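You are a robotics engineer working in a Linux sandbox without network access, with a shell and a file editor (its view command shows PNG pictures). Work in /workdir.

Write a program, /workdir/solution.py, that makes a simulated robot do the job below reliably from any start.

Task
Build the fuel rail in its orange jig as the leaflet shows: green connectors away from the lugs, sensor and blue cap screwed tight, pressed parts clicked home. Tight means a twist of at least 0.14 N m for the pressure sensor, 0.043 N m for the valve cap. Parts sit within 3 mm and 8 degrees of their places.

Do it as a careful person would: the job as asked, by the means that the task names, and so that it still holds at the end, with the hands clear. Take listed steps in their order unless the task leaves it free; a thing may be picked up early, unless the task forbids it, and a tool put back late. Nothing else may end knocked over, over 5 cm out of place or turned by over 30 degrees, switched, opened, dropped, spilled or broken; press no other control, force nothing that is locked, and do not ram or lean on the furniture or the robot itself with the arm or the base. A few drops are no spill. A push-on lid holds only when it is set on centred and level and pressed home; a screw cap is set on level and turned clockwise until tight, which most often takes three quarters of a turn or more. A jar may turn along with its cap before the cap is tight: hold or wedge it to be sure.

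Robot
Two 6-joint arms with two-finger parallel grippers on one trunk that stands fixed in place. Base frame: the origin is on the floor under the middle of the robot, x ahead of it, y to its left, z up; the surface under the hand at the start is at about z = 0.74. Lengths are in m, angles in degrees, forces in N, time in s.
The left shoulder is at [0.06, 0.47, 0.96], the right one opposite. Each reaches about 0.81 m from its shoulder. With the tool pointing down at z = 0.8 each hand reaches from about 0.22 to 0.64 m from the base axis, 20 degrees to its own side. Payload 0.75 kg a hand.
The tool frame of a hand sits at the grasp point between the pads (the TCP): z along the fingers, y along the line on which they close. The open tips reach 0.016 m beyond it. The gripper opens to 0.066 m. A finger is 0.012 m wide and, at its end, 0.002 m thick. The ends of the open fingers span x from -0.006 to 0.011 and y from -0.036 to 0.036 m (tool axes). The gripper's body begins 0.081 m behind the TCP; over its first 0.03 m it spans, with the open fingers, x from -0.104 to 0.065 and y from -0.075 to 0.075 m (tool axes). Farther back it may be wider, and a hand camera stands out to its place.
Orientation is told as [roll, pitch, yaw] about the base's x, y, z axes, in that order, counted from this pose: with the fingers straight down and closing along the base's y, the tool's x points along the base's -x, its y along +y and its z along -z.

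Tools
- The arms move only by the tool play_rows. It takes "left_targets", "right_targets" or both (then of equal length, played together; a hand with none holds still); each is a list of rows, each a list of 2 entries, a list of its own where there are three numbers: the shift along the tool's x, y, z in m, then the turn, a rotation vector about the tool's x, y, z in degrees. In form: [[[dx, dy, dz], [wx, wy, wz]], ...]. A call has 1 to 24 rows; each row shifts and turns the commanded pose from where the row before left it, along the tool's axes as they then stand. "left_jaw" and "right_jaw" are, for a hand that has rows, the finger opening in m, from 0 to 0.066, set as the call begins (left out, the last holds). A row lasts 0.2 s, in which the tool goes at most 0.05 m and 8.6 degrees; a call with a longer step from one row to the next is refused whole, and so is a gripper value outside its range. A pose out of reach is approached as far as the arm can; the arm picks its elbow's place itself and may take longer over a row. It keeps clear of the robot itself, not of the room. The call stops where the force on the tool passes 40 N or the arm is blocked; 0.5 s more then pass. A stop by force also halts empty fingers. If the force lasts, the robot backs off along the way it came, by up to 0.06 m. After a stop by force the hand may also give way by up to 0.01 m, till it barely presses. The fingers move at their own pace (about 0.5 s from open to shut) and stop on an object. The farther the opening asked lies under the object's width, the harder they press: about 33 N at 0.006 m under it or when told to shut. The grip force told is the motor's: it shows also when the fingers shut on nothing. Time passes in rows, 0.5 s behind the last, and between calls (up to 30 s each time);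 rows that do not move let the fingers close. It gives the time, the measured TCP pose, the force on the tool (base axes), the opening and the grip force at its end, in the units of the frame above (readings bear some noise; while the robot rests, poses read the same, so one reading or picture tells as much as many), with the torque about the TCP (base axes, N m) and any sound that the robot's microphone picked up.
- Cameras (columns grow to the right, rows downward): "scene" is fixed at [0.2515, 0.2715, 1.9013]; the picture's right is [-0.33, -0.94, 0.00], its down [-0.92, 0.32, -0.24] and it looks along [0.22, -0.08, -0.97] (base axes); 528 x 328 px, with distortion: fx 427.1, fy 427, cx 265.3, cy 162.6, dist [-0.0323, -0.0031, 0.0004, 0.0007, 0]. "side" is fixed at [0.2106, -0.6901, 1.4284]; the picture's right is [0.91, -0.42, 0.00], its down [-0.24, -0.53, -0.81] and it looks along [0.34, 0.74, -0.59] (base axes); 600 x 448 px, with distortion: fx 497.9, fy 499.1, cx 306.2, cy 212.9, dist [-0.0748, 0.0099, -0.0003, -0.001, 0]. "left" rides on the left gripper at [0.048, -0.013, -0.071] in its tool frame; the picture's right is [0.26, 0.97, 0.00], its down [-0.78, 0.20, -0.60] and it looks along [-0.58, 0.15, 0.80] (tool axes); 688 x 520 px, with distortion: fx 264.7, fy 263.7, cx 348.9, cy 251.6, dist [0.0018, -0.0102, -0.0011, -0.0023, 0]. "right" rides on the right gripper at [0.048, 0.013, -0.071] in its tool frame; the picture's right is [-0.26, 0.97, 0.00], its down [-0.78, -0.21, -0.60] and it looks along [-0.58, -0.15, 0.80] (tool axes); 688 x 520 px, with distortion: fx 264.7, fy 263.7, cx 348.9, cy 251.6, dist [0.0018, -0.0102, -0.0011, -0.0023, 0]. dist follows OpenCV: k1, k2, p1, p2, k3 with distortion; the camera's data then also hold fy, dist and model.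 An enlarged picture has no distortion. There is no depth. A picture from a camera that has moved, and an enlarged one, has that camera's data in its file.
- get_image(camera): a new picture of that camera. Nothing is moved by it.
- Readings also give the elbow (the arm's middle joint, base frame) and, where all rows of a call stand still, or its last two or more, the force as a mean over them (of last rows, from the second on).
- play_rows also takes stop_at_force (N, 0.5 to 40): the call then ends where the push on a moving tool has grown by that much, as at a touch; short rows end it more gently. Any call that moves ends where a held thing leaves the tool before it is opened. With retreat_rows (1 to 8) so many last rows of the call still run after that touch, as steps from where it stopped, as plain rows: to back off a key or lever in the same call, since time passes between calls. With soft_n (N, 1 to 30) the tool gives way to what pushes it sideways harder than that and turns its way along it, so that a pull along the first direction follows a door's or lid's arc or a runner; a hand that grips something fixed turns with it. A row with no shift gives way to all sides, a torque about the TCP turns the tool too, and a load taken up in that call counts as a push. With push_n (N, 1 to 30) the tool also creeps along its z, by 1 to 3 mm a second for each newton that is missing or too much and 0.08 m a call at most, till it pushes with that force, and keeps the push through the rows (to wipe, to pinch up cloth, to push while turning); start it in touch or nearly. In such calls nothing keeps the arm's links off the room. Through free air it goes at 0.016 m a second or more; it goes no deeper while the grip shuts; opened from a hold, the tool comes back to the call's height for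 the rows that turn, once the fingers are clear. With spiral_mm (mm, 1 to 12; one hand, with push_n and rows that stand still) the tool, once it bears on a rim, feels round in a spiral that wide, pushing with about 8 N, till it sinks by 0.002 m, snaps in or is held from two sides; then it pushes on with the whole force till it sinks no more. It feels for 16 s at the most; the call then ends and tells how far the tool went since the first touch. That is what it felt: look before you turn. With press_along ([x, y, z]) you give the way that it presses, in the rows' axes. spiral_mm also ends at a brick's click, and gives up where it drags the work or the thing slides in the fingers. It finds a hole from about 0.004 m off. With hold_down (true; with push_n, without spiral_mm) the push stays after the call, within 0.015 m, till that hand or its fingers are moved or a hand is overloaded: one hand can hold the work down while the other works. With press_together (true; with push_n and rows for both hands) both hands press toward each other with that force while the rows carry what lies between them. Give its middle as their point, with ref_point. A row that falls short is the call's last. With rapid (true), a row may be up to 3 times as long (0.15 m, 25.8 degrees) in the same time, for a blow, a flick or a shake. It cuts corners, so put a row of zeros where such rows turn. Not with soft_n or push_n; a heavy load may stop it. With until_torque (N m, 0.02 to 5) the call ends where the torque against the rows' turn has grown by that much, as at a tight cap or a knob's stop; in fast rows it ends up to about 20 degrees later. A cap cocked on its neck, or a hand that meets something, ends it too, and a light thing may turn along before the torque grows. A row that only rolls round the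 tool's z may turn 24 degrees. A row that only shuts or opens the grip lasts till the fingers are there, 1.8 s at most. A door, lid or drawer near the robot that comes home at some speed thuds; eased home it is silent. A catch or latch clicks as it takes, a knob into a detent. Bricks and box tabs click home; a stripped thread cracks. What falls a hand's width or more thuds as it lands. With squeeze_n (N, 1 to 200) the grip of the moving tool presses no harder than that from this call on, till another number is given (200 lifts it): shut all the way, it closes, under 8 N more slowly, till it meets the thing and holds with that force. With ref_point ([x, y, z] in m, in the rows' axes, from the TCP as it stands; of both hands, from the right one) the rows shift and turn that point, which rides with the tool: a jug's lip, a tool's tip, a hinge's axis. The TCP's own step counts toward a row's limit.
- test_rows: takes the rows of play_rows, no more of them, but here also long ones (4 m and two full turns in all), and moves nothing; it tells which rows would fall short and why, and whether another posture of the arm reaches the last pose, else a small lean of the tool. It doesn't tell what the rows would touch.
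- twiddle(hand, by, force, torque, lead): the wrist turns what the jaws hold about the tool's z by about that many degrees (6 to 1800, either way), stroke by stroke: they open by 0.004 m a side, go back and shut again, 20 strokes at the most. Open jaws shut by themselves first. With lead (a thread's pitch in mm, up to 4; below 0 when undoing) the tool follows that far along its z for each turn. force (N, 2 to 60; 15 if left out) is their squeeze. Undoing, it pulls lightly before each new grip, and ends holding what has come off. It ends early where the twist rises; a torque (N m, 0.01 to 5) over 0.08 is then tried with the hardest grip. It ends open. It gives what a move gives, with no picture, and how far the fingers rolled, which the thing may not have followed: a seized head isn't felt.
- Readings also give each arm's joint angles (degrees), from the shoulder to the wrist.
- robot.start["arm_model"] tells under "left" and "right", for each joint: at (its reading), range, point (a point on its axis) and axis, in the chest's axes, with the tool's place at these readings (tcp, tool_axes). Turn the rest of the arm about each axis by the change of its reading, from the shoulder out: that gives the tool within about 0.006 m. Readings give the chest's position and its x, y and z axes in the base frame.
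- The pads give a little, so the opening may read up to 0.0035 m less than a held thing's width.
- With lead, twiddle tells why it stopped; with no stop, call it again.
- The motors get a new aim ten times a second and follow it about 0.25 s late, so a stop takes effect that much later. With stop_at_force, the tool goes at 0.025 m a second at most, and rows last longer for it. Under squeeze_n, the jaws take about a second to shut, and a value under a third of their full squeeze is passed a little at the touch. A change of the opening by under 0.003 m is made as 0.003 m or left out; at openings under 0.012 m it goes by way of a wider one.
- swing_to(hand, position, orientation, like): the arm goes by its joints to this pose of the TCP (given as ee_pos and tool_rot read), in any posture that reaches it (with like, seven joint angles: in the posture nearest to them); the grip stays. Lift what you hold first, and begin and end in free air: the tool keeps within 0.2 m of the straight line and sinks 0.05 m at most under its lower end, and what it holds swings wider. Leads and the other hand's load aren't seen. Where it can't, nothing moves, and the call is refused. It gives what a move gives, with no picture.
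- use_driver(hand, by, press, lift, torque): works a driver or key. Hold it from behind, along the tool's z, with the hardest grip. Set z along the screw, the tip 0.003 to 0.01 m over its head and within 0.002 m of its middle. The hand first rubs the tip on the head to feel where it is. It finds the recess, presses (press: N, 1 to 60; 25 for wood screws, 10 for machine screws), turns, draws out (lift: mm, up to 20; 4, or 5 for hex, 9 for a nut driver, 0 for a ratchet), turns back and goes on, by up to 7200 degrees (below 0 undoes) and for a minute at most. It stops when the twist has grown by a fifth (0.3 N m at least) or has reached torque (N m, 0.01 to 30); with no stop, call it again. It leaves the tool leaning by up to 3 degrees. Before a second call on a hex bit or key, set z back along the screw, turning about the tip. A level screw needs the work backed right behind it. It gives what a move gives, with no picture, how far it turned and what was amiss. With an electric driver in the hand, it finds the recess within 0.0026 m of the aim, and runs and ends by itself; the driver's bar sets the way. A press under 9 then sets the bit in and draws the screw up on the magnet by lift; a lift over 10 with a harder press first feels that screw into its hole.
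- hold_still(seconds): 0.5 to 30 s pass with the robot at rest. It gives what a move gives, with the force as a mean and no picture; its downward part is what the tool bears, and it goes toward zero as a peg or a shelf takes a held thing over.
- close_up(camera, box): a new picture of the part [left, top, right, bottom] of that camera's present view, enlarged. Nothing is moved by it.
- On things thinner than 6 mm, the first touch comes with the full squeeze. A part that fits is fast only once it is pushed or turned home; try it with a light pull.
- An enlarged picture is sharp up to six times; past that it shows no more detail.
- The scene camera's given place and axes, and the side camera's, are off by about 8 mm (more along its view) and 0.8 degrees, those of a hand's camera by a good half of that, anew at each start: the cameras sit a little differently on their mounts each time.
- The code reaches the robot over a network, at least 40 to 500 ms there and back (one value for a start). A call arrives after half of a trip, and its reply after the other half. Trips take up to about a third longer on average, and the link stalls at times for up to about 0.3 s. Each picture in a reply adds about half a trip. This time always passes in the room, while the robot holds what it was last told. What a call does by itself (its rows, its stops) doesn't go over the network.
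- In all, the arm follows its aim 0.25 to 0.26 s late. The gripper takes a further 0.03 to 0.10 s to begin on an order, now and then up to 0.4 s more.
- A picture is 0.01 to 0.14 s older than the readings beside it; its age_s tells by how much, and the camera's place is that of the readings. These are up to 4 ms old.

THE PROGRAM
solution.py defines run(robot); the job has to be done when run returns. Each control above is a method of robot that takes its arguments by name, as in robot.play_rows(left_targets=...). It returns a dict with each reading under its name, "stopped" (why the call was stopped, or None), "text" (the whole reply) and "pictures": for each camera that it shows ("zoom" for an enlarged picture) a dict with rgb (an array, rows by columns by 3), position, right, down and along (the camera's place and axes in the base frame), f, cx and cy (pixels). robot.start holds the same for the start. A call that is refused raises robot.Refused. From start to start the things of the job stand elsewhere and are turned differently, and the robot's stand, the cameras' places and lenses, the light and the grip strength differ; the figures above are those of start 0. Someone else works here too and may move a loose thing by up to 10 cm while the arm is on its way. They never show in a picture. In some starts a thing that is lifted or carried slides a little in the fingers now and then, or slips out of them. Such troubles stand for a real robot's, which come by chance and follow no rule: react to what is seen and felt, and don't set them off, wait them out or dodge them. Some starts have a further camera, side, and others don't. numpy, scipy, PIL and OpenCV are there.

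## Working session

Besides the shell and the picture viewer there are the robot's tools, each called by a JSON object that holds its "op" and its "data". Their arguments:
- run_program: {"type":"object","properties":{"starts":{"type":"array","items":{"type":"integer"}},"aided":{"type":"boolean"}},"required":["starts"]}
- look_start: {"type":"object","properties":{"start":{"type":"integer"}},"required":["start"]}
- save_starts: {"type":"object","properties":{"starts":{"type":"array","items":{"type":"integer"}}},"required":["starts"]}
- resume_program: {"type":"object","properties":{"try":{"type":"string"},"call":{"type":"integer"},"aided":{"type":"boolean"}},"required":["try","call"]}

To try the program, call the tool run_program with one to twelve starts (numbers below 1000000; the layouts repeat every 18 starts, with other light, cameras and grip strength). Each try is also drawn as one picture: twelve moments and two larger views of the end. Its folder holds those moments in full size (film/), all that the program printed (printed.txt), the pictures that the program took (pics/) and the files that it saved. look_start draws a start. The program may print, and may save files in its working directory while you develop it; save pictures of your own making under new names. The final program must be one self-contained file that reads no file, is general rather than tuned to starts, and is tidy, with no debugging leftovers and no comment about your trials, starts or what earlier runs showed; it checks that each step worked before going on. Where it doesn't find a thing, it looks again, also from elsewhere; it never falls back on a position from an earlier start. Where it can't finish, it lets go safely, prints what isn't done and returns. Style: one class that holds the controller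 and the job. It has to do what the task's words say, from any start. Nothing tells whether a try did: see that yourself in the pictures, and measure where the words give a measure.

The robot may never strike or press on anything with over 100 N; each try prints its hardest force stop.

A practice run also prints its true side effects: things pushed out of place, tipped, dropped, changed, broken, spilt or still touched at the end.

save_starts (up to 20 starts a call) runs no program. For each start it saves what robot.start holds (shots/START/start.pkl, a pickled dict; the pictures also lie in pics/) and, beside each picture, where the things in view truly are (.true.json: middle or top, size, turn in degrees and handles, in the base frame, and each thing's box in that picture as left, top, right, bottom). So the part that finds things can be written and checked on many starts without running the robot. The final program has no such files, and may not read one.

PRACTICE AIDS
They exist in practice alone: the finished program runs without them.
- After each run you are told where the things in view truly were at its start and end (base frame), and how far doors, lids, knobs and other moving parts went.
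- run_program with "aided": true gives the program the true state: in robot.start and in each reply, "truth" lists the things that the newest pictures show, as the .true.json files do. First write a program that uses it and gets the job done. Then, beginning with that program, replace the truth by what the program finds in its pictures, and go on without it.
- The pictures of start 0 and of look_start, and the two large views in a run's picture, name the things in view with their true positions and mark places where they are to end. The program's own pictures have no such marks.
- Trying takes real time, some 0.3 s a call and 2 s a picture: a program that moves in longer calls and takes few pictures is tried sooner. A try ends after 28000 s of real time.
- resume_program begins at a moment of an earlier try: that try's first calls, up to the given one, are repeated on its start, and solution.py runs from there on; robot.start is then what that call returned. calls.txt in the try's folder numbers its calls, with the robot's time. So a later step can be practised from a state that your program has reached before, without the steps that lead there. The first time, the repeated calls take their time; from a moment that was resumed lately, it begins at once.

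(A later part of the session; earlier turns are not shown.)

```bash
cd /workdir && cat src/e_setup.py src/f_find.py
```

```text
    # ------------------------------------------------------------ getting ready

    def find_jig(self, arm):
        """Looks along the bench for the jig, and makes its frame that of the work."""
        for x, y, yaw in ((450, 0, 0), (450, 150, 0), (400, -100, 30), (520, 100, -30), (350, 300, 0)):
            turned_hand = self.base @ turn('z', yaw * DEG) @ turn('y', -8 * DEG) @ frame(FINGERS_DOWN, 0)
            spot = carried(self.base, (x, -y * arm.side, TABLE_HEIGHT))
            pose = self.facing(arm, spot, 330, turned_hand)
            self.travel(arm, pose)
            view = self.picture(arm)
            guess = jig_guess(view)
            if guess.score < 0.2:
                continue
            before, self.base = self.base, inverse(guess.pose) @ self.base
            if not self.fixed:
                if self.sight_jig(view, scatter((12, 12, 10), (3, 3, 2.5))):
                    self.fixed = [(FIXTURE, np.eye(4))]
                    return True
            else:
                view.pose = inverse(guess.pose) @ view.pose
                found = self.sight_jig(view, scatter((12, 12, 10), (3, 3, 2.5)))
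                if found:
                    self.base = before
                    self.calibrate(arm, 4)
                    return True
            self.base = before
        return False

    def study_jig(self, arm, count):
        """Looks at the jig from the poses that teach most about the arm's errors."""
        for _ in range(2 * count):
            if len(arm.sightings) >= count:
                break
            spots = np.c_[self.rng.uniform(-230, 230, 300), np.zeros((300, 2))]
            poses = self.facing(arm, spots, 230, hand_turns(self.rng, 300, 45))
            q, reached = self.joints(arm, poses)
            reached &= (self.headroom(poses, self.riders(arm), 40) > 60) & (abs(q[:, 3]) < 100 * DEG)
            gains = []
            for option in q[reached][:50]:
                slopes = self.camera_slopes(arm, option)[1]
                gain = np.linalg.slogdet(slopes @ arm.doubt @ slopes.T + POSE_NOISE)[1]
                gains.append(gain - 0.5 * abs(option - arm.q).max())
            self.travel(arm, poses[reached][np.argmax(gains)])
            self.sight_jig(self.picture(arm))

    def get_ready(self):
        self.lenses = {name: Record(focal=shot['f'], centre=np.array([shot['cx'], shot['cy']]))
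                       for name, shot in self.reading['pictures'].items()}
        for arm in self.arms:
            self.anchor(arm)
        for arm in self.arms:
            self.travel(arm, self.base @ frame(FINGERS_DOWN, (330, -330 * arm.side, TABLE_HEIGHT + 230)))
            self.find_camera(arm)
            self.grip(arm, OPEN)
            if not self.find_jig(arm):
                return False
            behind = carried(self.base, block(inverse(self.base)[0, 3] + 170, 1300, -900, 900, 0, 1))
            fill(self.barred, behind[:, :2] - MAP_CORNER, 255)
            self.maps = {}
            self.study_jig(arm, 8)
        return True

    # ------------------------------------------------------------ finding the parts

    def ground(self, point):
        """The height of what a loose part at this point rests on: the table or the plate of the jig."""
        return 8.0 if abs(point[0]) < 215 and abs(point[1] - 9) < 49 else 0.3

    def map_clutter(self, views):
        """Bars the back of the bench where no view shows it bare; the leaflet there leans away from its foot."""
        cell, size = 4.0, (215, 400)
        to_base, corner = inverse(self.base @ shift(z=TABLE_HEIGHT)), np.array([140.0, -800.0])
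        bare = np.zeros(size[::-1], bool)
        for view in views:
            light, a, b = np.moveaxis(view.tones, -1, 0)
            odd = ((light > 0.25) | (np.hypot(a, b) > 0.25)) & (silhouette(view, self.fixed) == 0)
            seen_from = Record(**{**vars(view), 'pose': to_base @ view.pose})
            odd, shown = plan_view(seen_from, np.float32(odd), 0.0, corner, size, cell)
            odd = cv2.morphologyEx(np.uint8(shown & (odd > 0.5)), cv2.MORPH_CLOSE, square(5)) | ~shown
            bare |= shown & (cv2.morphologyEx(odd, cv2.MORPH_OPEN, square(9)) == 0)
        x = corner[0] + cell * np.arange(size[0])
        barred = np.maximum.accumulate((~bare & (x > to_base[0, 3] + 170)) | (x > 810), axis=1)
        heights = np.uint8(np.minimum(barred * (15 + 2 * cell * np.cumsum(barred, axis=1)), 255))
        heights[:, 0], heights[:, 1:11] = 200, 130
        to_map = shift(*-MAP_CORNER) @ inverse(to_base) @ shift(*corner) @ np.diag([cell, cell, 1, 1])
        self.barred = cv2.warpAffine(heights, to_map[:2, [0, 1, 3]], MAP_SIZE[::-1], flags=cv2.INTER_NEAREST,
                                     borderMode=cv2.BORDER_REPLICATE)
        self.maps = {}

    def in_the_open(self, point):
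        column, row = (point[:2] - MAP_CORNER).astype(int)
        return bool(self.on_bench(point)) and self.barred[row, column] == 0

    def fallen_rails(self, view, pixel):
        """The poses, with the mark at this pixel, in which the rail may have come down on what is under it."""
        shape, mark = DRAWINGS['rail'], MARKS['rail'][1]
        yaws, rolls, pitches = np.mgrid[-35:36:2.5, 0:360:20, -12:13:2] * DEG
        poses = turn('z', self.rail_heading + yaws) @ turn('y', pitches) @ turn('x', rolls)
        heights = np.full(yaws.shape, 30.0)
        for _ in range(4):
            poses[..., :3, 3] = on_level(view, pixel, heights[..., None]) - poses[..., :3, :3] @ mark
            heights -= [self.headroom(row, shape.skin[::6], 0) for row in poses]
        lowest = (poses @ shift(z=12))[..., 2, 3].argmin(-1)
        poses = np.take_along_axis(poses, lowest[..., None, None, None], 2).reshape(-1, 4, 4)
        return list(poses[poses[:, 2, 3] < 75])

    def guesses(self, kind, view, pixel):
        """The least misfit, and the likeliest poses, of a resting part whose mark is at this pixel."""
        shape, mark = DRAWINGS[kind], MARKS[kind][1]
        poses = self.fallen_rails(view, pixel) if kind == 'rail' and self.rail_heading is not None else []
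        for pose in resting_turns(kind):
            lowest, anchor = carried(pose, shape.corners)[:, 2].min(), carried(pose, mark)
            spot = on_level(view, pixel, anchor[2] - lowest)
            spot = on_level(view, pixel, anchor[2] - lowest + self.ground(spot))
            poses.append(shift(*(spot - anchor)) @ pose)
        slid = [slide(view, shape, pose, 15 if kind == 'damper' else 7) for pose in poses]
        misfits, poses = zip(*sorted(slid, key=lambda guess: guess[0]))
        standing = [pose for pose in poses[4:] if abs(pose[2, 2]) > 0.99 and kind != 'rail']
        return misfits[0] + 0.4 * (1 - showing(view, shape, poses[0])), list(poses[:4]) + standing

    def recognise(self, kind, view, guesses, views):
        """The best fit, in all the views, that grows from guesses made in one of them."""
        shape, best, blockers = DRAWINGS[kind], Record(merit=0.0), self.fixed + self.blockers()
        for guess in guesses:
            doubt, pose = self.rest_doubt(guess, 3), guess
            if kind == 'rail' and self.rail_heading is not None:
                doubt = scatter(4, (10, 1.5, 1.5))
                pose = search(view, shape, guess, doubt, self.rng)
            pose = refine([view], shape, pose, doubt, (3, 2, 1.5), self.fixed).pose
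            others = [other for other in views if showing(other, shape, pose) > 0.2]
            fit = refine(others, shape, pose, doubt, (4, 3, 2, 1.5, 1, 1), self.fixed, guess)
            share, count = agreement(others, shape, fit.pose, blockers)
            fit.merit = share * min(1, 0.55 + 0.3 * count) - 0.01 * fit.stray - 0.05 * (MARKS[kind][0] == METAL)
            best = max(best, fit, key=lambda option: option.merit)
        return best

    @staticmethod
    def rest_doubt(pose, height):
        """How far a resting part may be from a guess: one that stands is level, one that lies may lean."""
        standing = abs(pose[2, 2]) > 0.99
        doubt = scatter((3, 3, 0.3), (0.3, 0.3, 5)) if standing else scatter((3, 3, height), 7)
        to_part = adjoint(frame(pose[:3, :3].T, 0))
        return to_part @ doubt @ to_part.T

    def candidates(self, kind, views):
        """The patches in the views that may be a part of this kind, the best first."""
        paint, _, least, _ = MARKS[kind]
        found, screened = [], []
        for view in views:
            found += [Record(view=view, pixel=pixel, spot=on_level(view, pixel, 12.0), size=min(area / least, 3))
                      for pixel, area in patches(view, paint, self.blockers()) if least < area < 14 * least]
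        for patch in sorted(found, key=lambda option: -option.size * self.rng.uniform(1, 1.1)):
            near = [other.misfit for other in screened if np.linalg.norm(other.spot - patch.spot) < 15]
            if len(near) < 3 and min(near, default=1) > 0.3 and len(screened) < 100 and self.in_the_open(patch.spot):
                patch.misfit, patch.guesses = self.guesses(kind, patch.view, patch.pixel)
                screened.append(patch)
        return sorted([patch for patch in screened if patch.misfit < 0.8], key=lambda option: option.misfit)

    def find_parts(self, views, enough):
        """Gives the parts whose places aren't known the best fits in these views, if they have enough merit."""
        def take(fit, least):
            if lost and fit.merit > least:
                middle = carried(fit.pose, DRAWINGS[kind].middle)
                if all(np.linalg.norm(carried(pose, shape.middle) - middle) > 8 for shape, pose in self.blockers()):
                    lost.pop().pose = fit.pose

        for view in views:
            view.distances = edge_distances(view.tones)
        for kind in MARKS:
            lost, fits = [part for part in self.parts if part.kind == kind and part.pose is None], []
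            for patch in self.candidates(kind, views) if lost else []:
                column, row = np.int32(patch.pixel)
                if lost and len(fits) < 16 and not silhouette(patch.view, self.blockers())[row, column]:
                    fits.append(self.recognise(kind, patch.view, patch.guesses, views))
                    take(fits[-1], SURE)
            for doubtful in sorted(fits, key=lambda option: -option.merit):
                take(doubtful, enough)

    def scan(self, around=None, reach=2000.0):
        """Views that show the bench, or the part of it round a point, twice over."""
        grid = np.meshgrid(np.arange(240, 790, 20), np.arange(-670, 680, 20), TABLE_HEIGHT)
        cells = carried(self.base, np.stack(grid, -1).reshape(-1, 3))
        wanted = 2.0 * (np.linalg.norm(cells - (0 if around is None else around), axis=1) < reach)
        nearest = np.argmin([np.linalg.norm(cells - self.shoulder(arm), axis=1) for arm in self.arms], axis=0)
        views = []
        for k, arm in enumerate(self.arms):
            for _ in range(8):
                own = np.flatnonzero((nearest == k) & (wanted > 0))
                if (wanted[own] ** 2).sum() < min(60, reach / 5) or arm.held:
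                    break
                poses = self.facing(arm, cells[self.rng.choice(own, 500)], 340, hand_turns(self.rng, 500, 35), -0.25)
                q, usable = self.joints(arm, poses)
                usable &= (self.headroom(poses, self.riders(arm), 30) > 30) & (abs(q[:, 3]) < 90 * DEG)
                cameras = poses[usable] @ arm.camera
                sight = cells - cameras[:, None, :3, 3]
                pixels = project(self.lenses[arm.name], sight @ cameras[:, :3, :3])
                shown = (abs(pixels - (344, 128)) < (325, 112)).all(-1) & (unit(sight)[..., 2] < -0.72)
                gains = shown @ (wanted ** 2 * np.where(nearest == k, 1, 0.5)) / (4 + abs(q[usable] - arm.q).max(1))
                self.travel(arm, poses[usable][gains.argmax()])
                wanted = np.maximum(wanted - shown[gains.argmax()], 0)
                views += [self.picture(arm, zoom=1.8, middle=(x, 0)) for x in (0, PICTURE[0])]
        return views

    def survey(self, around=None, reach=2000.0):
        views = self.scan(around, reach)
        for view in views:
            self.sight_jig(view)
        if not self.blockers() and around is None:
            self.map_clutter(views)
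        self.find_parts(views, LIKELY if around is None else SURE)

    def look_for(self, part):
        """Searches the bench round the place where a part has gone missing."""
        if part.kind == 'rail':
            self.rail_heading = heading(part.pose)
        spot, part.pose = carried(part.pose, part.drawing.middle) * (1, 1, 0), None
        for reach in (60 + part.drawing.radius, 160 + part.drawing.radius):
            if part.pose is None:
                self.survey(spot, reach)

    def follow(self, view, shape, poses, doubt, blockers):
        """The fit of a drawing that is expected near one of some poses; if it isn't there, the search is widened."""
        view.distances, poses, best = edge_distances(view.tones), np.reshape(poses, (-1, 4, 4)), Record(merit=-1.0)
        scale = view.focal / np.linalg.norm(carried(poses[0], shape.middle) - view.pose[:3, 3])
        spins = SPINS[:4 if shape is DRAWINGS['sensor'] else 1]
        for spread, pose in product((0, 2, 12), [pose @ spin for pose in poses for spin in spins]):
            start = search(view, shape, pose, doubt * spread, self.rng, blockers) if spread else pose
            fit = refine([view], shape, start, doubt * max(spread / 2, 1), (0.8 * scale, 0.5 * scale, 3, 2, 1.5, 1.5),
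                         blockers, pose)
            fit.merit = agreement([view], shape, fit.pose, blockers)[0] - 0.003 * spread
            best = max(best, fit, key=lambda option: option.merit)
            if best.merit > PLAIN:
                break
        return best

    def framing(self, part, pose, margin):
        """Points that frame a part, or the middle of a long one, with a margin."""
        corners = part.drawing.corners
        low, high = np.maximum(corners.min(0), -80) - margin, np.minimum(corners.max(0), 80) + margin
        return carried(pose, block(*np.c_[low, high].ravel()))

    def examine(self, arm, part):
        """Mends a resting part's pose from a close view; tells whether it was there."""
        view, blockers = self.picture(arm, self.framing(part, part.pose, 8), 3), self.fixed + self.blockers(part)
        seats = [step.seat for step in self.steps if step.part is part]
        fit = self.follow(view, part.drawing, [part.pose] + seats, self.rest_doubt(part.pose, 0.8), blockers)
        if fit.merit < SURE and not seats:
            mark = project(view, carried(inverse(view.pose) @ fit.pose, MARKS[part.kind][1]))
            for guess in self.guesses(part.kind, view, mark)[1]:
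                other = self.follow(view, part.drawing, guess, self.rest_doubt(guess, 0.8), blockers)
                fit = other if other.merit > max(fit.merit + 0.05, SURE) else fit
        if fit.merit > LIKELY:
            part.pose = fit.pose
        return fit.merit > LIKELY

    def covered(self, part, camera):
        """The share of a part's upper half that other parts hide from a camera."""
        points = carried(part.pose, part.drawing.skin[part.drawing.skin[:, 2] > part.drawing.middle[2]][::5])
        return np.any([hidden(shape, carried(inverse(pose), points), (inverse(pose) @ camera)[:3, 3])
                       for shape, pose in self.fixed + self.blockers(part)], axis=0).mean()

    def look_at(self, part):
        """Takes a hand to where its camera has a free and slanting view of a part; gives that arm."""
        middle, options = carried(part.pose, part.drawing.middle), []
        for arm in self.arms:
            poses = self.facing(arm, middle, 160, hand_turns(self.rng, 800, 50))
            q, usable = self.joints(arm, poses)
            usable &= self.headroom(poses, self.riders(arm), 20) > 15
            costs = strain(q) / 2 + 0.3 * abs(q - arm.q).max(1) + \
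                4 * abs(unit((poses @ arm.camera)[:, :3, 3] - middle)[:, 2] - 0.78)
            options += [(costs[k] + 10 * self.covered(part, poses[k] @ arm.camera), arm, poses[k])
                        for k in np.flatnonzero(usable)[:60]]
        _, arm, pose = min(options, key=lambda option: option[0])
        self.travel(arm, pose)
        return arm

    def follow_held(self, view, part, tool, adrift, blockers):
        """The fit of a held part, in a hand whose place is this uncertain; it may have swung round between the pads."""
        pads, best = shift(PAD_X, 0, BITES[0][0]), Record(merit=-1.0)
        for swing in np.outer(np.arange(0, 57, 8 if part.kind == 'rail' else 28), (1, -1)).ravel()[1:]:
            in_hand = pads @ turn('y', swing * DEG) @ inverse(pads) @ part.in_hand
            to_middle = adjoint(shift(*-part.drawing.middle) @ inverse(in_hand) @ pads)
            doubt = to_middle @ (scatter((0.6, 0.3, 1.0), (1.5, 4.0, 2.0)) + scatter(adrift, 0)) @ to_middle.T
            fit = self.follow(view, part.drawing, tool @ in_hand, doubt, blockers)
            fit.merit += -0.06 if swing else 0.06
            best = max(best, fit, key=lambda option: option.merit)
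            if best.merit > SURE:
                break
        return best

    def examine_held(self, arm, view):
        """Mends the pose of the part in the hand; tells whether it was seen."""
        part, tool = arm.held, view.pose @ inverse(arm.camera)
        fit = self.follow_held(view, part, tool, 0.0, self.blockers())
        if fit.merit > LIKELY:
            part.in_hand = inverse(tool) @ fit.pose
        return fit.merit > LIKELY
```

```bash
cd /workdir && cat src/g_handle.py
```

```text
    # ------------------------------------------------------------ choosing grasps

    def effort(self, arm, poses, spans, part):
        """How awkward and how tight tool poses are, with the fingers shut and open as far as their spans tell."""
        lean, (q, usable) = np.pi - slant(poses), self.joints(arm, poses)
        usable &= lean < 52 * DEG
        stretched = (shoulder_load(q, part.weight) > SHOULDER_LIFTS) * (1 + np.maximum(q[:, 1] / DEG - 48, 0) ** 2 / 25)
        cost, spans = np.where(usable, 2 * lean + strain(q) + stretched, np.inf), np.broadcast_to(spans, (len(q), 2))
        for setback in arm.setbacks:
            cost += 4 * ((abs(poses - setback)[:, :3] @ (25, 25, 25, 1)).max(1) < 15)
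        for shut, wide in np.unique(spans[usable], axis=0):
            rows = (spans == (shut, wide)).all(1)
            for opening in (wide, shut):
                rows &= np.isfinite(cost)
                room = self.headroom(poses[rows], fingers(opening), 1, part)
                cost[rows] += np.where(room < -1.5, np.inf, (room < 0.8) * (3 - room))
            rows &= np.isfinite(cost)
            for margin, price in ((3, 1.5), (6, 0.4)):
                cost[rows] += price * (self.headroom(poses[rows], fingers(wide), margin, part) < 0.8)
            room = self.headroom(poses[rows], HAND_SKIN, 6, part)
            cost[rows] += np.where(room < 2, np.inf, np.maximum(25 - room, 0) / 25 + np.maximum(8 - room, 0))
        return cost

    def delivery_effort(self, arm, poses):
        """The effort of taking what the arm holds to these tool poses."""
        cost = self.effort(arm, poses, grasps_of(arm.held.kind).spans[arm.held.grasp], arm.held)
        return np.where(arm.pinned & (self.joints(arm, poses)[0][:, 1] < arm.q[1]), np.inf, cost)

    @staticmethod
    def askew(kind, leans):
        """The drawback of fitting a part whose axis leans against the hand's; leaning one way, it hides its seat."""
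        awry = leans / DEG - 3
        return 0.0 if kind == 'rail' else np.where(abs(awry - 5) < 35, (awry / np.where(awry > 0, 12, 9)) ** 2, np.inf)

    @staticmethod
    def over_a_stroke(kind, costs):
        """From the efforts at each spin, the worst in the quarter turn that a screwed part has to make from there."""
        return np.max([np.roll(costs, k, -1) for k in range(7)], axis=0) if kind in PITCHES else costs

    def fitting_efforts(self, part, seat):
        """For each arm and grasp, the effort of fitting the part with it."""
        grasps = grasps_of(part.kind)
        drawbacks = np.where(grasps.ends == TOP, grasps.drawbacks + self.askew(part.kind, grasps.leans), np.inf)
        costs, rows = np.array([drawbacks, drawbacks]), np.isfinite(drawbacks)
        for arm, cost in zip(self.arms, costs):
            cost[rows] += self.effort(arm, seat @ inverse(grasps.poses[rows]), grasps.spans[rows], part)
            if part.kind not in KEYED:
                spun = self.over_a_stroke(part.kind, cost.reshape(-1, len(SPINS)))
                cost[:] = np.repeat(spun.min(1), len(SPINS))
        return costs

    def picking_efforts(self, part, pose, fitting, detour=SETTING):
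        """For each arm and grasp, the effort of picking the part up at a pose and of all that has to follow."""
        grasps, costs = grasps_of(part.kind), []
        poses, stands = pose @ inverse(grasps.poses), (part.kind not in LYING) & (abs(grasps.leans) < 41 * DEG)
        for arm, own, other in zip(self.arms, fitting, fitting[::-1]):
            handing = np.where((grasps.ends == FOOT) & (abs(grasps.leans) > 55 * DEG), HANDING + other.min(), np.inf)
            setting = detour + np.where(stands | (part.kind == 'rail'), 0, HANDING) + fitting.min()
            onward = np.min([own, handing, setting], axis=0)
            costs.append(self.effort(arm, poses, grasps.spans, part) + grasps.drawbacks + onward)
        return np.array(costs)

    def plan_meeting(self, giver, fitting):
        """The other arm's best grasp on what the giver holds, its effort, and where the giver should hold it out."""
        part, taker, best = giver.held, self.other(giver), Record(cost=np.inf)
        grasps, costs = grasps_of(part.kind), fitting[self.arms.index(taker)].copy()
        takes, rows = part.in_hand @ inverse(grasps.poses), np.argsort(costs)[:150]
        for opening in np.unique(grasps.openings[rows]):
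            same = rows[grasps.openings[rows] == opening]
            points = np.vstack([fingers(opening), fingers(opening - 9), HAND_SKIN[::2]])
            points = points @ np.swapaxes(takes[same, :3, :3], 1, 2) + takes[same, None, :3, 3]
            gaps = distance_from(hand_hulls(giver.opening + 3), points).min(1)
            costs[same] += np.where(gaps > 1.5, 4 / np.maximum(gaps, 1.5), np.inf)
        spots = carried(self.base, self.rng.uniform((290, -90, 80), (460, 90, 190), (4000, 3)) + (0, 0, TABLE_HEIGHT))
        poses = shift(*spots.T) @ hand_turns(self.rng, 4000, 80)
        for grasp in rows[np.argsort(costs[rows])[:8]]:
            cost, hands = costs[grasp] + spots[:, 2] / 150, ((giver, poses), (taker, poses @ takes[grasp]))
            for arm, options in hands:
                q, usable = self.joints(arm, options)
                cost = cost + np.where(usable, strain(q) + 0.3 * (np.pi - slant(options)) ** 4, np.inf)
            for k in np.argsort(cost)[:20]:
                if cost[k] < best.cost and all(self.headroom(options[k], self.riders(arm), 30) > 25 and
                                               self.headroom(options[k] @ shift(z=-130), HAND_SKIN, 5) > 0
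                                               for arm, options in hands):
                    best = Record(cost=cost[k], grasp=grasp, pose=poses[k], fitting=costs[grasp])
        return best

    def rests_for(self, part):
        """The turns in which a held part is best set down: steady, with the fingers side by side over the table."""
        tilts = {'rail': (0,), 'ring': (0, 45, 135)}.get(part.kind, (0, 90, 180))
        spins = {'rail': 360, 'injector': 180, 'sensor': 60}.get(part.kind, 15)
        rests = np.array([turn('y', tilt * DEG) @ turn('z', spin * DEG) for tilt in tilts
                          for spin in range(0, 360, spins)])
        rests[:, 2, 3] = 0.3 - (part.drawing.corners @ rests[:, 2, :3].T).min(0)
        hands = rests @ inverse(part.in_hand)
        tips = (fingers(grasps_of(part.kind).openings[part.grasp]) @ hands[:, 2, :3].T + hands[:, 2, 3]).min(0)
        drops = np.maximum(1.5 - tips, 0)
        awry = abs(hands[:, 2, 1]) + drops / 8 + 9 * (np.pi - slant(hands) > 52 * DEG) + \
            (part.kind in LYING) * abs(rests[:, 2, 2]) - (part.kind == 'ring') * rests[:, 2, 2]
        return (shift(z=drops) @ rests)[awry < awry.min() + 0.1]

    def plan_setting(self, arm, fitting):
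        """A free place on the table for what the arm holds, from which it is best taken further."""
        part, rests, count = arm.held, self.rests_for(arm.held), 40000
        spots = np.c_[self.rng.uniform(240, 700, count), self.rng.normal(0, 260, count), np.zeros(count)]
        poses = shift(*(carried(self.base, spots) * (1, 1, 0)).T) @ turn('z', self.rng.uniform(0, 2 * np.pi, count)) @ \
            rests[self.rng.integers(len(rests), size=count)]
        q, free = self.joints(arm, poses @ inverse(part.in_hand))
        free &= (strain(q) < 4) & (q[:, 1] > (arm.q[1] if arm.pinned else -np.pi))
        with self.as_built(self.steps[:self.last_step(part)]):
            for point in part.drawing.skin[::3]:
                spots = poses[free, :3, :3] @ point + poses[free, :3, 3]
                free[free] = (self.heights(spots, 12 if part.kind == 'rail' else 22) == 0) & self.on_bench(spots, 15)
            poses, swings = poses[free][:2000], abs(q - arm.q).max(1)[free][:2000]
            costs = self.delivery_effort(arm, poses @ inverse(part.in_hand)) / 2 + swings
            rows = []
            for taker in self.arms:
                beyond = np.maximum(np.linalg.norm(poses[:, :2, 3] - self.shoulder(taker)[:2], axis=1) - 500, 0)
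                order = np.argsort(costs + beyond / 30 + self.rng.uniform(0, 1.2, len(costs)))
                rows += [k for k in order[:20] if np.isfinite(costs[k])]
            rows.sort(key=lambda k: costs[k] + self.picking_efforts(part, poses[k], fitting, 3 * SETTING).min())
        return next((pose for pose in poses[rows] if self.overloaded(arm, arm.q) or
                     self.route(arm, shift(z=20) @ pose @ inverse(part.in_hand))[1] < 8), None)

    # ------------------------------------------------------------ handling

    def slipped(self, arm):
        """Whether the fingers have shut on nothing where they should hold a part."""
        return arm.held is not None and arm.opening < grasps_of(arm.held.kind).widths[arm.held.grasp] - 6

    def standoff(self, arm, pose, part):
        """A pose back along the tool's axis, with room for the hand, from which the camera sees the work."""
        poses = pose @ shift(z=-np.arange(50, 130, 10))
        return poses[np.argmax(self.headroom(poses, self.riders(arm), 5, part) > 6)]

    def close_on(self, arm, part, grasp, pose):
        """Comes in along the tool's axis and shuts the fingers on a part; gives its pose in the hand, if it is there."""
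        grasps = grasps_of(part.kind)
        arm.jaw, planned, depth = grasps.openings[grasp], grasps.poses[grasp], grasps.depths[grasp]
        goal, spot = pose @ inverse(planned), np.array([PAD_X, 0, depth])
        near, deep = goal @ shift(z=-30), goal @ shift(z=2.5 * (part.kind == 'rail'))
        self.drive(arm, self.straight(arm, self.pose(arm), near, 20) + self.straight(arm, near, deep, 6), True)
        miss = carried(inverse(self.pose(arm)) @ goal, spot) - spot
        if (TIP - depth) / 2 < miss[2] < 7:
            self.move(arm, deep @ shift(z=miss[2]), 6, True)
            miss = carried(inverse(self.pose(arm)) @ goal, spot) - spot
        if np.linalg.norm(miss) < 7 and depth + miss[2] < TIP:
            self.grip(arm, 0.0, squeeze_n=SQUEEZES.get(part.kind, 200))
            if -6 < arm.opening - grasps.widths[grasp] < 2.5:
                return shift(*miss * (1, 0, 1)) @ planned
        arm.setbacks.append(goal)
        self.grip(arm, grasps.openings[grasp])
        self.move(arm, self.pose(arm) @ shift(z=-40), 12)
        return None

    def let_go(self, arm, back=40):
        """Opens the fingers and draws them back along their axis."""
        part, arm.held, arm.pinned = arm.held, None, False
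        self.grip(arm, max(grasps_of(part.kind).openings[part.grasp], arm.jaw))
        self.move(arm, self.pose(arm) @ shift(z=-back), 12)

    def take(self, part, fitting):
        """Grips a part with the grasp that suits what follows, after a close look at it; gives the arm that has it."""
        grasps, arm = grasps_of(part.kind), None
        for _ in range(4):
            costs, poses = self.picking_efforts(part, part.pose, fitting), part.pose @ inverse(grasps.poses)
            if arm:
                swings = np.arccos(np.clip(((poses[:, :3, :3] * self.pose(arm)[:3, :3]).sum((1, 2)) - 1) / 2, -1, 1))
                costs += 0.7
                costs[self.arms.index(arm)] += np.minimum(swings, 0.7) - 0.7
            index, grasp = np.unravel_index(costs.argmin(), costs.shape)
            if np.isinf(costs.min()):
                return None
            if arm is self.arms[index] and swings[grasp] < 0.7:
                break
            arm = self.arms[index]
            arm.jaw = min(grasps.openings[grasp] + 20, OPEN)
            self.travel(arm, self.standoff(arm, poses[grasp], part))
            if not self.examine(arm, part):
                arm.setbacks.append(poses[grasp])
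                self.look_for(part)
                return None
        in_hand = self.close_on(arm, part, grasp, part.pose)
        if in_hand is None:
            return None
        arm.held, part.in_hand, part.grasp, part.pose = part, in_hand, grasp, None
        return arm

    def pick(self, part, fitting):
        """Takes a part and lifts it, after making room at it if need be; gives the arm that has it."""
        for bearable in (6.5, 6.5, 6.5, 8, 12, 16):
            if part.pose is not None and self.room_at(part) > bearable + 20 * (part.kind == 'rail'):
                self.free(part)
        arm = None if part.pose is None else self.take(part, fitting)
        if arm:
            self.move(arm, shift(z=30) @ self.pose(arm), 8)
        return arm

    def still_holds(self, arm):
        """Tells whether the part is still in the hand; one that has slipped out is looked for."""
        if self.slipped(arm):
            part = arm.held
            part.pose = self.pose(arm) @ part.in_hand
            self.let_go(arm)
            self.look_for(part)
        return arm.held is not None

    def put_down(self, arm, fitting):
        """Sets the held part on a free place of the table; tells whether there was one."""
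        part = arm.held
        for _ in range(3):
            pose, before = self.plan_setting(arm, fitting), part.in_hand
            if pose is None or not self.travel(arm, shift(z=20) @ pose @ inverse(before)):
                return pose is not None
            seen = self.examine_held(arm, self.picture(arm, self.framing(part, self.pose(arm) @ before, 12), 3))
            if not apart(before, part.in_hand, 10, 8):
                break
        self.move(arm, pose @ inverse(part.in_hand), 4, True)
        part.pose = shift(z=0.3 - carried(pose, part.drawing.corners)[:, 2].min()) @ pose
        self.let_go(arm)
        if not seen or abs(np.sin(2 * slant(pose))) > 0.5:
            self.look_for(part)
        return True

    def lower(self, arm):
        """Lowers the held part onto whatever is under it, and lets it go there."""
        part = arm.held
        self.move(arm, shift(z=1 - self.headroom(self.pose(arm), self.riders(arm), 1)) @ self.pose(arm), 4)
        part.pose = self.pose(arm) @ part.in_hand
        self.let_go(arm)
        self.look_for(part)

    def hand_over(self, giver, meeting):
        """The giver holds the part out by its foot, and the other hand takes it by its top."""
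        part, taker = giver.held, self.other(giver)
        grasps = grasps_of(part.kind)
        if not self.travel(giver, meeting.pose):
            return
        pose = self.pose(giver) @ part.in_hand
        goal, taker.jaw = pose @ inverse(grasps.poses[meeting.grasp]), min(grasps.openings[meeting.grasp] + 20, OPEN)
        self.travel(taker, goal @ shift(z=-130), alone=False)
        self.move(taker, goal @ shift(z=-50), 30)
        view, in_hand = self.picture(taker, self.framing(part, pose, 12), 3), None
        fit = self.follow_held(view, part, self.pose(giver), 1.0, [(fingertip_drawing(giver.opening), self.pose(giver))])
        if fit.merit > LIKELY and apart(pose, fit.pose, 10, 12):
            part.in_hand = inverse(self.pose(giver)) @ fit.pose
        elif fit.merit > LIKELY:
            in_hand = self.close_on(taker, part, meeting.grasp, fit.pose)
        if in_hand is None:
            self.move(taker, goal @ shift(z=-130), 30)
            return
        self.let_go(giver, 110)
        taker.held, part.in_hand, part.grasp = part, in_hand, meeting.grasp
```

```bash
cd /workdir && cat src/h_fit.py
```

```text
    # ------------------------------------------------------------ fitting

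    @staticmethod
    def target(step):
        """The pose that the hand has to bring a step's part to."""
        return step.seat if step.cant is None else step.seat @ step.cant

    def seat_poses(self, arm, step):
        """The tool poses at which the held part is in its seat, and the effort of each."""
        part, grasps = arm.held, grasps_of(arm.held.kind)
        poses = self.target(step) @ (SPINS[:1] if part.kind in KEYED else SPINS) @ inverse(part.in_hand)
        lean = np.arctan2(-part.in_hand[0, 2], -part.in_hand[2, 2])
        drawback = grasps.drawbacks[part.grasp] + self.askew(part.kind, lean)
        costs = self.over_a_stroke(part.kind, self.delivery_effort(arm, poses))
        return poses, costs + (drawback if grasps.ends[part.grasp] == TOP else np.inf)

    @staticmethod
    def host_doubt(step):
        """How far the thing that takes a part may be from its drawn place."""
        shape, host = step.host
        to_middle = adjoint(shift(*-shape.middle) @ inverse(host) @ step.seat)
        return to_middle @ scatter((0.8, 0.8, 0.3), 2.0 if shape is DRAWINGS['injector'] else 0.3) @ to_middle.T

    def around(self, step):
        """All that may hide some of a step's host."""
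        return [(shape, pose) for shape, pose in self.fixed + self.blockers()
                if not (shape is step.host[0] and np.allclose(pose, step.host[1], atol=3))]

    def take_aim(self, arm, step):
        """Holds the part just over its seat and looks at both; gives the seat's pose as this arm has to reckon it."""
        part, (poses, costs) = arm.held, self.seat_poses(arm, step)
        seat = poses[np.argmin(costs + 0.1 * abs(self.joints(arm, poses)[0] - arm.q).max(1))] @ part.in_hand
        shape, host = step.host
        on_host, above = inverse(host) @ seat, shift(y=2.0 * (part.kind == 'bush'), z=step.depth + 9)
        if not self.travel(arm, above @ seat @ inverse(part.in_hand)):
            over_seat = np.linalg.norm((self.pose(arm) @ part.in_hand - seat)[:2, 3]) < 20
            return seat if self.slipped(arm) and over_seat else None
        for _ in range(3):
            before = part.in_hand
            view = self.picture(arm, np.vstack([self.framing(part, self.pose(arm) @ before, 8),
                                                self.framing(part, seat, 14)]), 1.0 if part.kind == 'rail' else 2.5)
            if self.slipped(arm):
                break
            if not self.examine_held(arm, view):
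                return self.set_down(arm)
            if apart(before, part.in_hand, 10, 10):
                return None
            pose = view.pose @ inverse(arm.camera) @ part.in_hand
            if part.kind != 'rail':
                fit = self.follow(view, shape, host, self.host_doubt(step), self.around(step) + [(part.drawing, pose)])
                seat = frame(seat[:3, :3], (fit.pose @ on_host)[:3, 3]) if fit.merit > LIKELY else seat
            miss = difference(above @ seat, pose)
            if np.linalg.norm(miss[:2]) < 3 and np.linalg.norm(miss[3:]) < 3 * DEG:
                break
            self.move(arm, above @ seat @ inverse(part.in_hand), 8)
        return seat

    def miss(self, arm, goal, point):
        """How far a point of the tool frame is from where it would be with the tool at the goal."""
        return carried(self.pose(arm), point) - carried(goal, point)

    def bear(self, arm, goal, point, force):
        """Pushes down at a point of the tool frame with about this force, along the line that leads to the goal."""
        q, lower = self.joints(arm, shift(z=self.miss(arm, goal, point)[2] - np.array([0, 3])) @ goal)[0]
        way = np.sign(lower - arm.q) * (abs(lower - arm.q) > 0.05 * DEG)
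        self.send(arm, [q - self.lag(arm, q, way) + self.yielding(arm, q, (0, 0, -force), point)] * 3)

    def hover(self, arm, goal, point, tolerance):
        """Comes down to a pose; as the joints' friction scatters the arm, this is repeated till a point is over its aim."""
        for attempt in range(8):
            self.drive(arm, self.straight(arm, shift(z=7) @ goal, goal, 2.4), True)
            miss = np.linalg.norm(self.miss(arm, goal, point) * (1, 1, 0.2))
            if miss < tolerance * (1 + attempt / 6) or self.slipped(arm):
                break
            self.move(arm, shift(z=7) @ goal)

    def push(self, arm, goal, point, depth, most):
        """Feeds down the last stretch to the goal with a rising force, till it clicks; gives the height that is left."""
        force, self.clicked = 3.0, False
        if self.miss(arm, goal, point)[2] > depth + 2:
            self.hover(arm, shift(z=depth + 2) @ goal, point, 1.1)
        height = self.miss(arm, goal, point)[2]
        while force <= (most if height < depth - RIM else min(most, 11)) and height > (-4 if most > 9 else -1.5):
            if self.clicked or self.slipped(arm):
                break
            self.bear(arm, goal, point, force)
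            before, height = height, self.miss(arm, goal, point)[2]
            force += 0 if before - height > 1 else 2 if force < 9 else 3
        self.anchor(arm)
        return height

    def spin_path(self, arm, pose, start, end):
        """The joint path that turns the held part, at this pose, about its axis from one angle to another."""
        angles = np.linspace(start, end, int(abs(end - start) / (7.6 * DEG)) + 2)[1:]
        return list(self.joints(arm, pose @ turn('z', angles) @ inverse(arm.held.in_hand))[0])

    def stroke(self, arm, pose, start, end, push=0.0):
        """Turns the hand clockwise about the part's axis; gives the torque, in N m, that the wrist reads at the end."""
        self.send(arm, self.aims(arm, self.spin_path(arm, pose, start, end), push)[0])
        return -arm.told[:3, 2] @ self.reading[arm.name + '_torque']

    def spin_range(self, arm, seat):
        """The angles between which the arm can turn the held part with ease, half a turn apart at most."""
        angles = np.arange(-12, 13) * 15 * DEG
        costs = self.delivery_effort(arm, seat @ turn('z', angles) @ inverse(arm.held.in_hand))
        _, low, high = min((costs[i:j + 1].max() - 0.3 * (j - i) + 0.02 * i, i, j)
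                           for i in range(13) for j in range(max(12, i + 3), i + 13))
        return angles[high], angles[low]

    def screw(self, arm, step, seat, height):
        """Turns the held part by more than its thread's length, and on till the fingers slip on it; tells if tight."""
        part, opening = arm.held, grasps_of(arm.held.kind).openings[arm.held.grasp]
        (high, low), pitch = self.spin_range(arm, seat), PITCHES[part.kind] / (2 * np.pi)
        pose, slips = shift(z=height) @ seat, 0
        self.stroke(arm, pose, 0, low, push=3)
        self.anchor(arm)
        self.grip(arm, opening)
        self.drive(arm, self.spin_path(arm, pose, low, low + 30 * DEG))
        idle = [self.stroke(arm, pose, low + angle * DEG, low + (angle - 10) * DEG) for angle in (30, 20, 10)]
        for height in np.arange(height + pitch * (2 * low - high), -3.5, pitch * (low - high)):
            pose, arm.jaw = shift(z=max(height, 0.5)) @ seat, opening
            self.anchor(arm)
            self.drive(arm, [arm.q] * 3 + self.spin_path(arm, pose, low, high))
            self.grip(arm, 0.0)
            twist = self.stroke(arm, pose, high, low)
            idle += [twist] * int(height > 0.5)
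            slips = slips + 1 if twist - np.median(idle) > SLIP_TWIST and not self.slipped(arm) else 0
            if slips >= 2 and height < -1.3:
                start = min(high, low + 90 * DEG)
                return part.kind == 'valve cap' or self.tighten(arm, seat, start, low, np.median(idle))
        return False

    def tighten(self, arm, seat, start, end, idle):
        """Takes the sensor by its hexagon and turns it in small steps till the twist is well over what is asked."""
        in_hand = arm.held.in_hand
        pose = shift(z=HEXAGON_HEIGHT - carried(inverse(in_hand), (PAD_X, 0, BITES[0][0]))[2]) @ seat
        self.anchor(arm)
        self.grip(arm, HEXAGON_OPENING)
        self.drive(arm, self.spin_path(arm, seat, end, start))
        self.move(arm, pose @ turn('z', start) @ inverse(in_hand), 4, True)
        self.grip(arm, 0.0)
        angles = np.arange(start, end, -4 * DEG)
        tight = any(self.stroke(arm, pose, a, b) - idle > SENSOR_TWIST for a, b in zip(angles, angles[1:]))
        self.grip(arm, HEXAGON_OPENING)
        return tight

    def inspect(self, arm, step):
        """Looks at the part that was left in a seat; gives its fit, measured against its host."""
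        part, (shape, host) = step.part, step.host
        view = self.picture(arm, self.framing(part, part.pose, 14), 1.5 if part.kind == 'rail' else 3)
        base = self.follow(view, shape, host, self.host_doubt(step), self.around(step))
        error = base.pose @ inverse(host) if base.merit > LIKELY else np.eye(4)
        lean, spin = 1.0 if step.cant is None else 8.0, 1.0 if part.kind in KEYED else 15.0
        to_middle = adjoint(shift(z=5 - part.drawing.middle[2]))
        doubt = to_middle @ scatter((0.6, 0.6, 1.5), (lean, lean, spin)) @ to_middle.T
        poses = error @ np.array([part.pose, step.seat, self.target(step)])
        fit = self.follow(view, part.drawing, poses, doubt, self.fixed + self.blockers(part))
        fit.pose = inverse(error) @ fit.pose
        return fit

    def check(self, arm, step, home):
        """Decides from a look at it whether a step is done, or its part is to be pressed again, or has gone astray."""
        part = step.part
        fits = [self.inspect(arm, step)] if self.covered(part, self.pose(arm) @ arm.camera) < 0.3 else []
        while len(fits) < 3 and not any(fit.merit > SURE for fit in fits):
            fits.append(self.inspect(self.look_at(part), step))
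        fit = max(fits, key=lambda option: option.merit)
        part.pose = fit.pose if fit.merit > LIKELY else part.pose
        offset, lean = difference(step.seat, part.pose), slant(part.pose)
        awry = max(lean, abs(offset[5]) * (part.kind in KEYED))
        if fit.merit <= LIKELY and not home:
            step.part = None
            self.look_for(part)
        elif np.linalg.norm(offset[:3]) < 2.2 and awry < (1.5 if part.kind == 'rail' else 6) * DEG:
            step.done = home or part.kind in LAID
        elif part.kind == 'rail' or np.linalg.norm(offset[:2]) > 4 or lean > 35 * DEG:
            step.part = None
        if step.done and part.kind in KEYED:
            part.pose = step.seat

    def reclaim(self, step):
        """Looks whether a part that has gone missing sits in this step's seat."""
        missing = [part for part in self.loose(step.kind) if part.pose is None]
        if missing and not step.part and not any(arm.held for arm in self.arms):
            part = step.part = missing[0]
            part.pose = step.seat
            fit = self.inspect(self.look_at(part), step)
            step.part, part.pose = (part, fit.pose) if fit.merit > PLAIN and part.kind != 'rail' else (None, None)

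    def stand_up(self, arm, hole):
        """Lets go of a bush that stands aslant in its hole, and lifts its head upright with the lower fingertip."""
        self.grip(arm, grasps_of('bush').openings[arm.held.grasp])
        pose = self.pose(arm)
        inward = pose[:3, 1] * np.sign(pose[2, 1])
        gap = hole + (0, 0, BUSH_HEAD[1]) - carried(pose, (PAD_X, 0, TIP)) + arm.opening / 2 * inward
        way = unit(inward * (1, 1, 0))
        self.move(arm, shift(*(gap @ way - BUSH_HEAD[0]) * way + (0, 0, gap[2])) @ pose, 2)

    def fit(self, arm, step, seat):
        """Lays, presses or screws the held part into its seat, and checks it; one that won't go in is kept in hand."""
        part, depth = arm.held, step.depth - (self.target(step) - step.seat)[2, 3]
        most = PUSHES.get(part.kind, 30) if step.cant is None else 5
        height = self.push(arm, seat @ inverse(part.in_hand), part.in_hand[:3, 3], depth, most)
        home = self.clicked
        if self.slipped(arm):
            height = 0.0
        elif not home and height > depth - RIM:
            self.move(arm, shift(z=10) @ self.pose(arm), 5)
            return
        elif part.kind in PITCHES:
            home = self.screw(arm, step, seat, height)
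            self.anchor(arm)
        elif step.cant is not None and not home:
            self.stand_up(arm, (seat + step.seat - self.target(step))[:3, 3])
        step.part, part.pose = part, shift(z=0 if home else max(height, 0)) @ step.seat @ turn('z', heading(seat))
        self.let_go(arm, 50 if part.kind in ('rail', 'sensor') else 35)
        self.check(arm, step, home)

    def press(self, step):
        """Presses a part that stands loose in its seat home with the tip of one finger."""
        part, count = step.part, 1500
        top, astray = [carried(pose, (0, 0, part.drawing.corners[:, 2].max())) for pose in (step.seat, part.pose)]
        poses = hand_turns(self.rng, count, 35)
        points = np.c_[PAD_X + np.clip(-40 * poses[:, 2, 0], -4, 4), self.rng.choice((-1, 1), count) * (OPEN / 2 + 1),
                       np.full(count, TIP)]
        poses[:, :3, 3] = top - (poses[:, :3, :3] @ points[:, :, None])[:, :, 0]
        touches = shift(*astray - top) @ poses
        costs = np.array([self.effort(arm, poses, (OPEN, OPEN), part) + 8 * abs(poses[:, 2, 1]) +
                          np.minimum(self.effort(arm, touches, (OPEN, OPEN), part), 10) / 2 +
                          0.3 * abs(self.joints(arm, poses)[0] - arm.q).max(1) for arm in self.arms])
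        index, k = np.unravel_index(costs.argmin(), costs.shape)
        arm, touch = self.arms[index], touches[k]
        arm.jaw = OPEN
        if costs.min() < np.inf and self.travel(arm, shift(z=15) @ touch):
            self.move(arm, shift(z=1) @ touch, 3, True)
            self.bear(arm, touch, points[k], 4)
            self.push(arm, poses[k], points[k], step.depth + 10, 33)
            self.move(arm, self.pose(arm) @ shift(z=-35), 12)
            self.check(arm, step, self.clicked)

    # ------------------------------------------------------------ the job

    def loose(self, kind=None):
        return [part for part in self.parts if kind in (None, part.kind) and
                not any(step.part is part for step in self.steps)]

    def last_step(self, part):
        """The number of the last step that may need this part."""
        return max(k for k, step in enumerate(self.steps) if step.kind == part.kind)

    def room_at(self, part, offset=(0, 0, 0)):
        """The least effort of gripping a part where it lies, or beside that place."""
        grasps = grasps_of(part.kind)
        poses = shift(*offset) @ part.pose @ inverse(grasps.poses)
        return min((self.effort(arm, poses, grasps.spans, part) + grasps.drawbacks).min() for arm in self.arms)

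    def set_down(self, arm):
        """Empties a hand onto the table."""
        for _ in range(3):
            if self.still_holds(arm):
                self.put_down(arm, self.fitting_efforts(arm.held, self.steps[self.last_step(arm.held)].seat))
        if self.still_holds(arm):
            self.lower(arm)

    def set_aside(self, part):
        """Moves a part to a free place on the table."""
        for _ in range(3):
            arm = self.pick(part, self.fitting_efforts(part, self.steps[self.last_step(part)].seat))
            if arm:
                return self.set_down(arm)

    def make_way(self):
        """Moves the parts that lie in the way of the work, or that would be hard to get at by the time they're needed."""
        for part in self.loose():
            if part.pose is None or part.kind == 'rail' or (abs(part.pose[:2, 3]) > (330, 170)).any():
                continue
            points = carried(part.pose, part.drawing.skin)
            cover, effort = self.heights(points, 5, part), self.room_at(part)
            with self.as_built([step for step in self.steps[:self.last_step(part)] if not step.done]):
                hindered = (self.heights(points, 5, part) > cover).any() or self.room_at(part) > effort + SETTING
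            if hindered:
                self.set_aside(part)

    def plan_shove(self, part, way):
        """The effort, the arm and the first pose of a stroke of the shut fingers that moves a part this way."""
        points, count = carried(part.pose, part.drawing.skin), 40000
        sunk = [(self.heights(points + gone * way, 0, part) > points[:, 2] + 1).mean() for gone in (0, 8, 20)]
        starts, options = hand_turns(self.rng, count, 52), [(np.inf, None, None)]
        starts[:, :3, 3] = self.rng.choice(points, count) - self.rng.uniform(4, 14, (count, 1)) * way - \
            starts[:, :3, :3] @ (PAD_X, 0, TIP)
        hulls, tips = [carried(part.pose, hull) for hull in part.drawing.hulls], fingers(0)[fingers(0)[:, 2] > -8]
        for arm in self.arms if max(sunk) < sunk[0] + 0.04 else ():
            poses = starts[self.joints(arm, starts)[1] & (starts[:, 2, 3] > 0)][:1500]
            costs = np.max([self.effort(arm, shift(*gone * way) @ poses, (0, 0), part) for gone in (0, 15, 30)], axis=0)
            off_middle = np.cross((poses @ shift(PAD_X, 0, TIP))[:, :3, 3] - carried(part.pose, part.drawing.middle), way)
            costs += np.linalg.norm(off_middle, axis=1) / 2.5
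            rows = np.argsort(costs)[:500]
            spots = tips @ np.swapaxes(poses[rows, :3, :3], 1, 2) + poses[rows, None, :3, 3]
            gaps, bites = [distance_from(hulls, spots + gone * way).min(1) for gone in (0, 12)]
            costs = costs[rows] + np.maximum(bites + 4, 0) - 3 * way @ unit(self.shoulder(arm) - points.mean(0))
            options += [(cost, arm, pose) for cost, pose, fit in zip(costs, poses[rows], (gaps > 1.5) & (bites < -2)) if fit]
        return min(options, key=lambda option: option[0])

    def shove(self, part):
        """Pushes a part that no hand can grip a little way along the table."""
        options, room = [], self.room_at(part)
        for way in SPINS[::2, :3, 0]:
            rooms = np.array([self.room_at(part, gone * way) for gone in (20, 45)])
            cost, arm, start = self.plan_shove(part, way) if rooms.min() <= room - 0.5 else (np.inf, None, None)
            if cost < np.inf:
                options.append((cost + np.minimum(rooms, 15) @ (0.7, 0.5) + self.rng.uniform(0, 1.5), way, arm, start))
        if not options:
            return
        (_, way, arm, start), before = min(options, key=lambda option: option[0]), part.pose
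        arm.jaw = OPEN
        self.travel(arm, self.standoff(arm, start, part))
        if self.examine(arm, part):
            start, arm.jaw = shift(*(part.pose - before)[:2, 3]) @ start, 0.0
            if self.travel(arm, shift(z=30) @ start) and self.move(arm, start, 6, True):
                self.move(arm, shift(*30 * way) @ start, 3)
                self.move(arm, shift(z=40) @ self.pose(arm), 12)
                part.pose = shift(*22 * way) @ part.pose
            self.grip(arm, OPEN)
        self.look_for(part)

    def free(self, part):
        """Makes room for the fingers at a part: its nearest neighbour is moved away, or else the part itself."""
        points = carried(part.pose, part.drawing.skin)
        gaps = [(distance_from([carried(other.pose, hull) for hull in other.drawing.hulls], points).min(), other)
                for other in self.loose() if other is not part and other.pose is not None and other.kind != 'rail']
        for gap, other in sorted(gaps, key=lambda pair: pair[0]):
            if gap < 30 and self.room_at(other) < 8:
                return self.set_aside(other)
        return self.shove(part)

    def fetch(self, step):
        """Gets a part for a step into a hand that can fit it; gives that arm."""
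        searches = meetings = 0
        for _ in range(14):
            arm = next((arm for arm in self.arms if self.still_holds(arm)), None)
            known = [part for part in self.loose(step.kind) if part.pose is not None]
            fitting = self.fitting_efforts(self.loose(step.kind)[0], self.target(step))
            if arm:
                own = self.seat_poses(arm, step)[1].min()
                if own < fitting.min() + SETTING + 1:
                    return arm
                meetings += 1
                by_foot = grasps_of(step.kind).ends[arm.held.grasp] == FOOT
                meeting = self.plan_meeting(arm, fitting) if by_foot and meetings % 4 else None
                if meeting and meeting.cost < np.inf and meeting.fitting < fitting.min() + SETTING + 2:
                    self.hand_over(arm, meeting)
                elif not self.put_down(arm, fitting):
                    if own < np.inf:
                        return arm
                    self.set_down(arm)
            elif len(known) < len(self.loose(step.kind)) and searches < (1 if known else 3):
                searches += 1
                self.survey()
            elif known:
                efforts = [self.picking_efforts(part, part.pose, fitting).min() for part in known]
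                self.pick(known[np.argmin(np.minimum(efforts, self.rng.uniform(40, 50, len(known))))], fitting)
        return None

    def plan_cant(self, step):
        """Where no hand can bring a bush in upright, it is stood aslant in the mouth of its hole; gives that slant."""
        part = self.loose(step.kind)[0]
        best, least = None, self.fitting_efforts(part, step.seat).min()
        for tilt, towards in product((8, 14, 20, 26) if step.kind == 'bush' else (), range(0, 181, 15)):
            cant, drawback = shift(z=7.8) @ turn('z', towards * DEG) @ turn('y', tilt * DEG) @ shift(z=-4), 4 + tilt / 5
            if least > drawback:
                cost = drawback + self.fitting_efforts(part, step.seat @ cant).min()
                best, least = (cant, cost) if cost < least else (best, least)
        return best

    def refit(self, step):
        """Grips a part again that stands in its seat but isn't home, and fits it from there."""
        part, seat = step.part, step.part.pose.copy()
        arm = self.take(part, self.fitting_efforts(part, step.seat))
        step.part = part if part.pose is not None and np.allclose(part.pose[:2, 3], seat[:2, 3], atol=3) else None
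        if arm:
            seat = self.pose(arm) @ part.in_hand
            self.fit(arm, step, shift(*seat[:2, 3], step.seat[2, 3]) @ turn('z', heading(seat)))

    def perform(self, step):
        """Carries out one step, in several attempts if need be; tells whether it is done."""
        self.make_way()
        step.cant = self.plan_cant(step)
        for _ in range(9):
            self.reclaim(step)
            if step.part and step.kind in (*PITCHES, 'ring'):
                self.refit(step)
            elif step.part:
                self.press(step)
            else:
                arm = self.fetch(step)
                if arm is None:
                    break
                seat = self.take_aim(arm, step)
                if seat is not None:
                    self.fit(arm, step, seat)
            if step.done:
                break
        return step.done

    def run(self):
        try:
            if self.get_ready():
                for _ in range(2):
                    if any(part.pose is None for part in self.parts):
                        self.survey()
                all(self.perform(step) for step in self.steps)
        except self.robot.Refused as refusal:
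            print('The robot refused a move:', refusal)
        with suppress(self.robot.Refused):
            for arm in self.arms:
                self.set_down(arm)
            for arm in self.arms:
                self.park(arm)
        missing = [step.kind for step in self.steps if not step.done]
        print('Not done: ' + ', '.join(missing) + '.' if missing else 'The fuel rail is built.')


def run(robot):
    FuelRailJob(robot).run()
```

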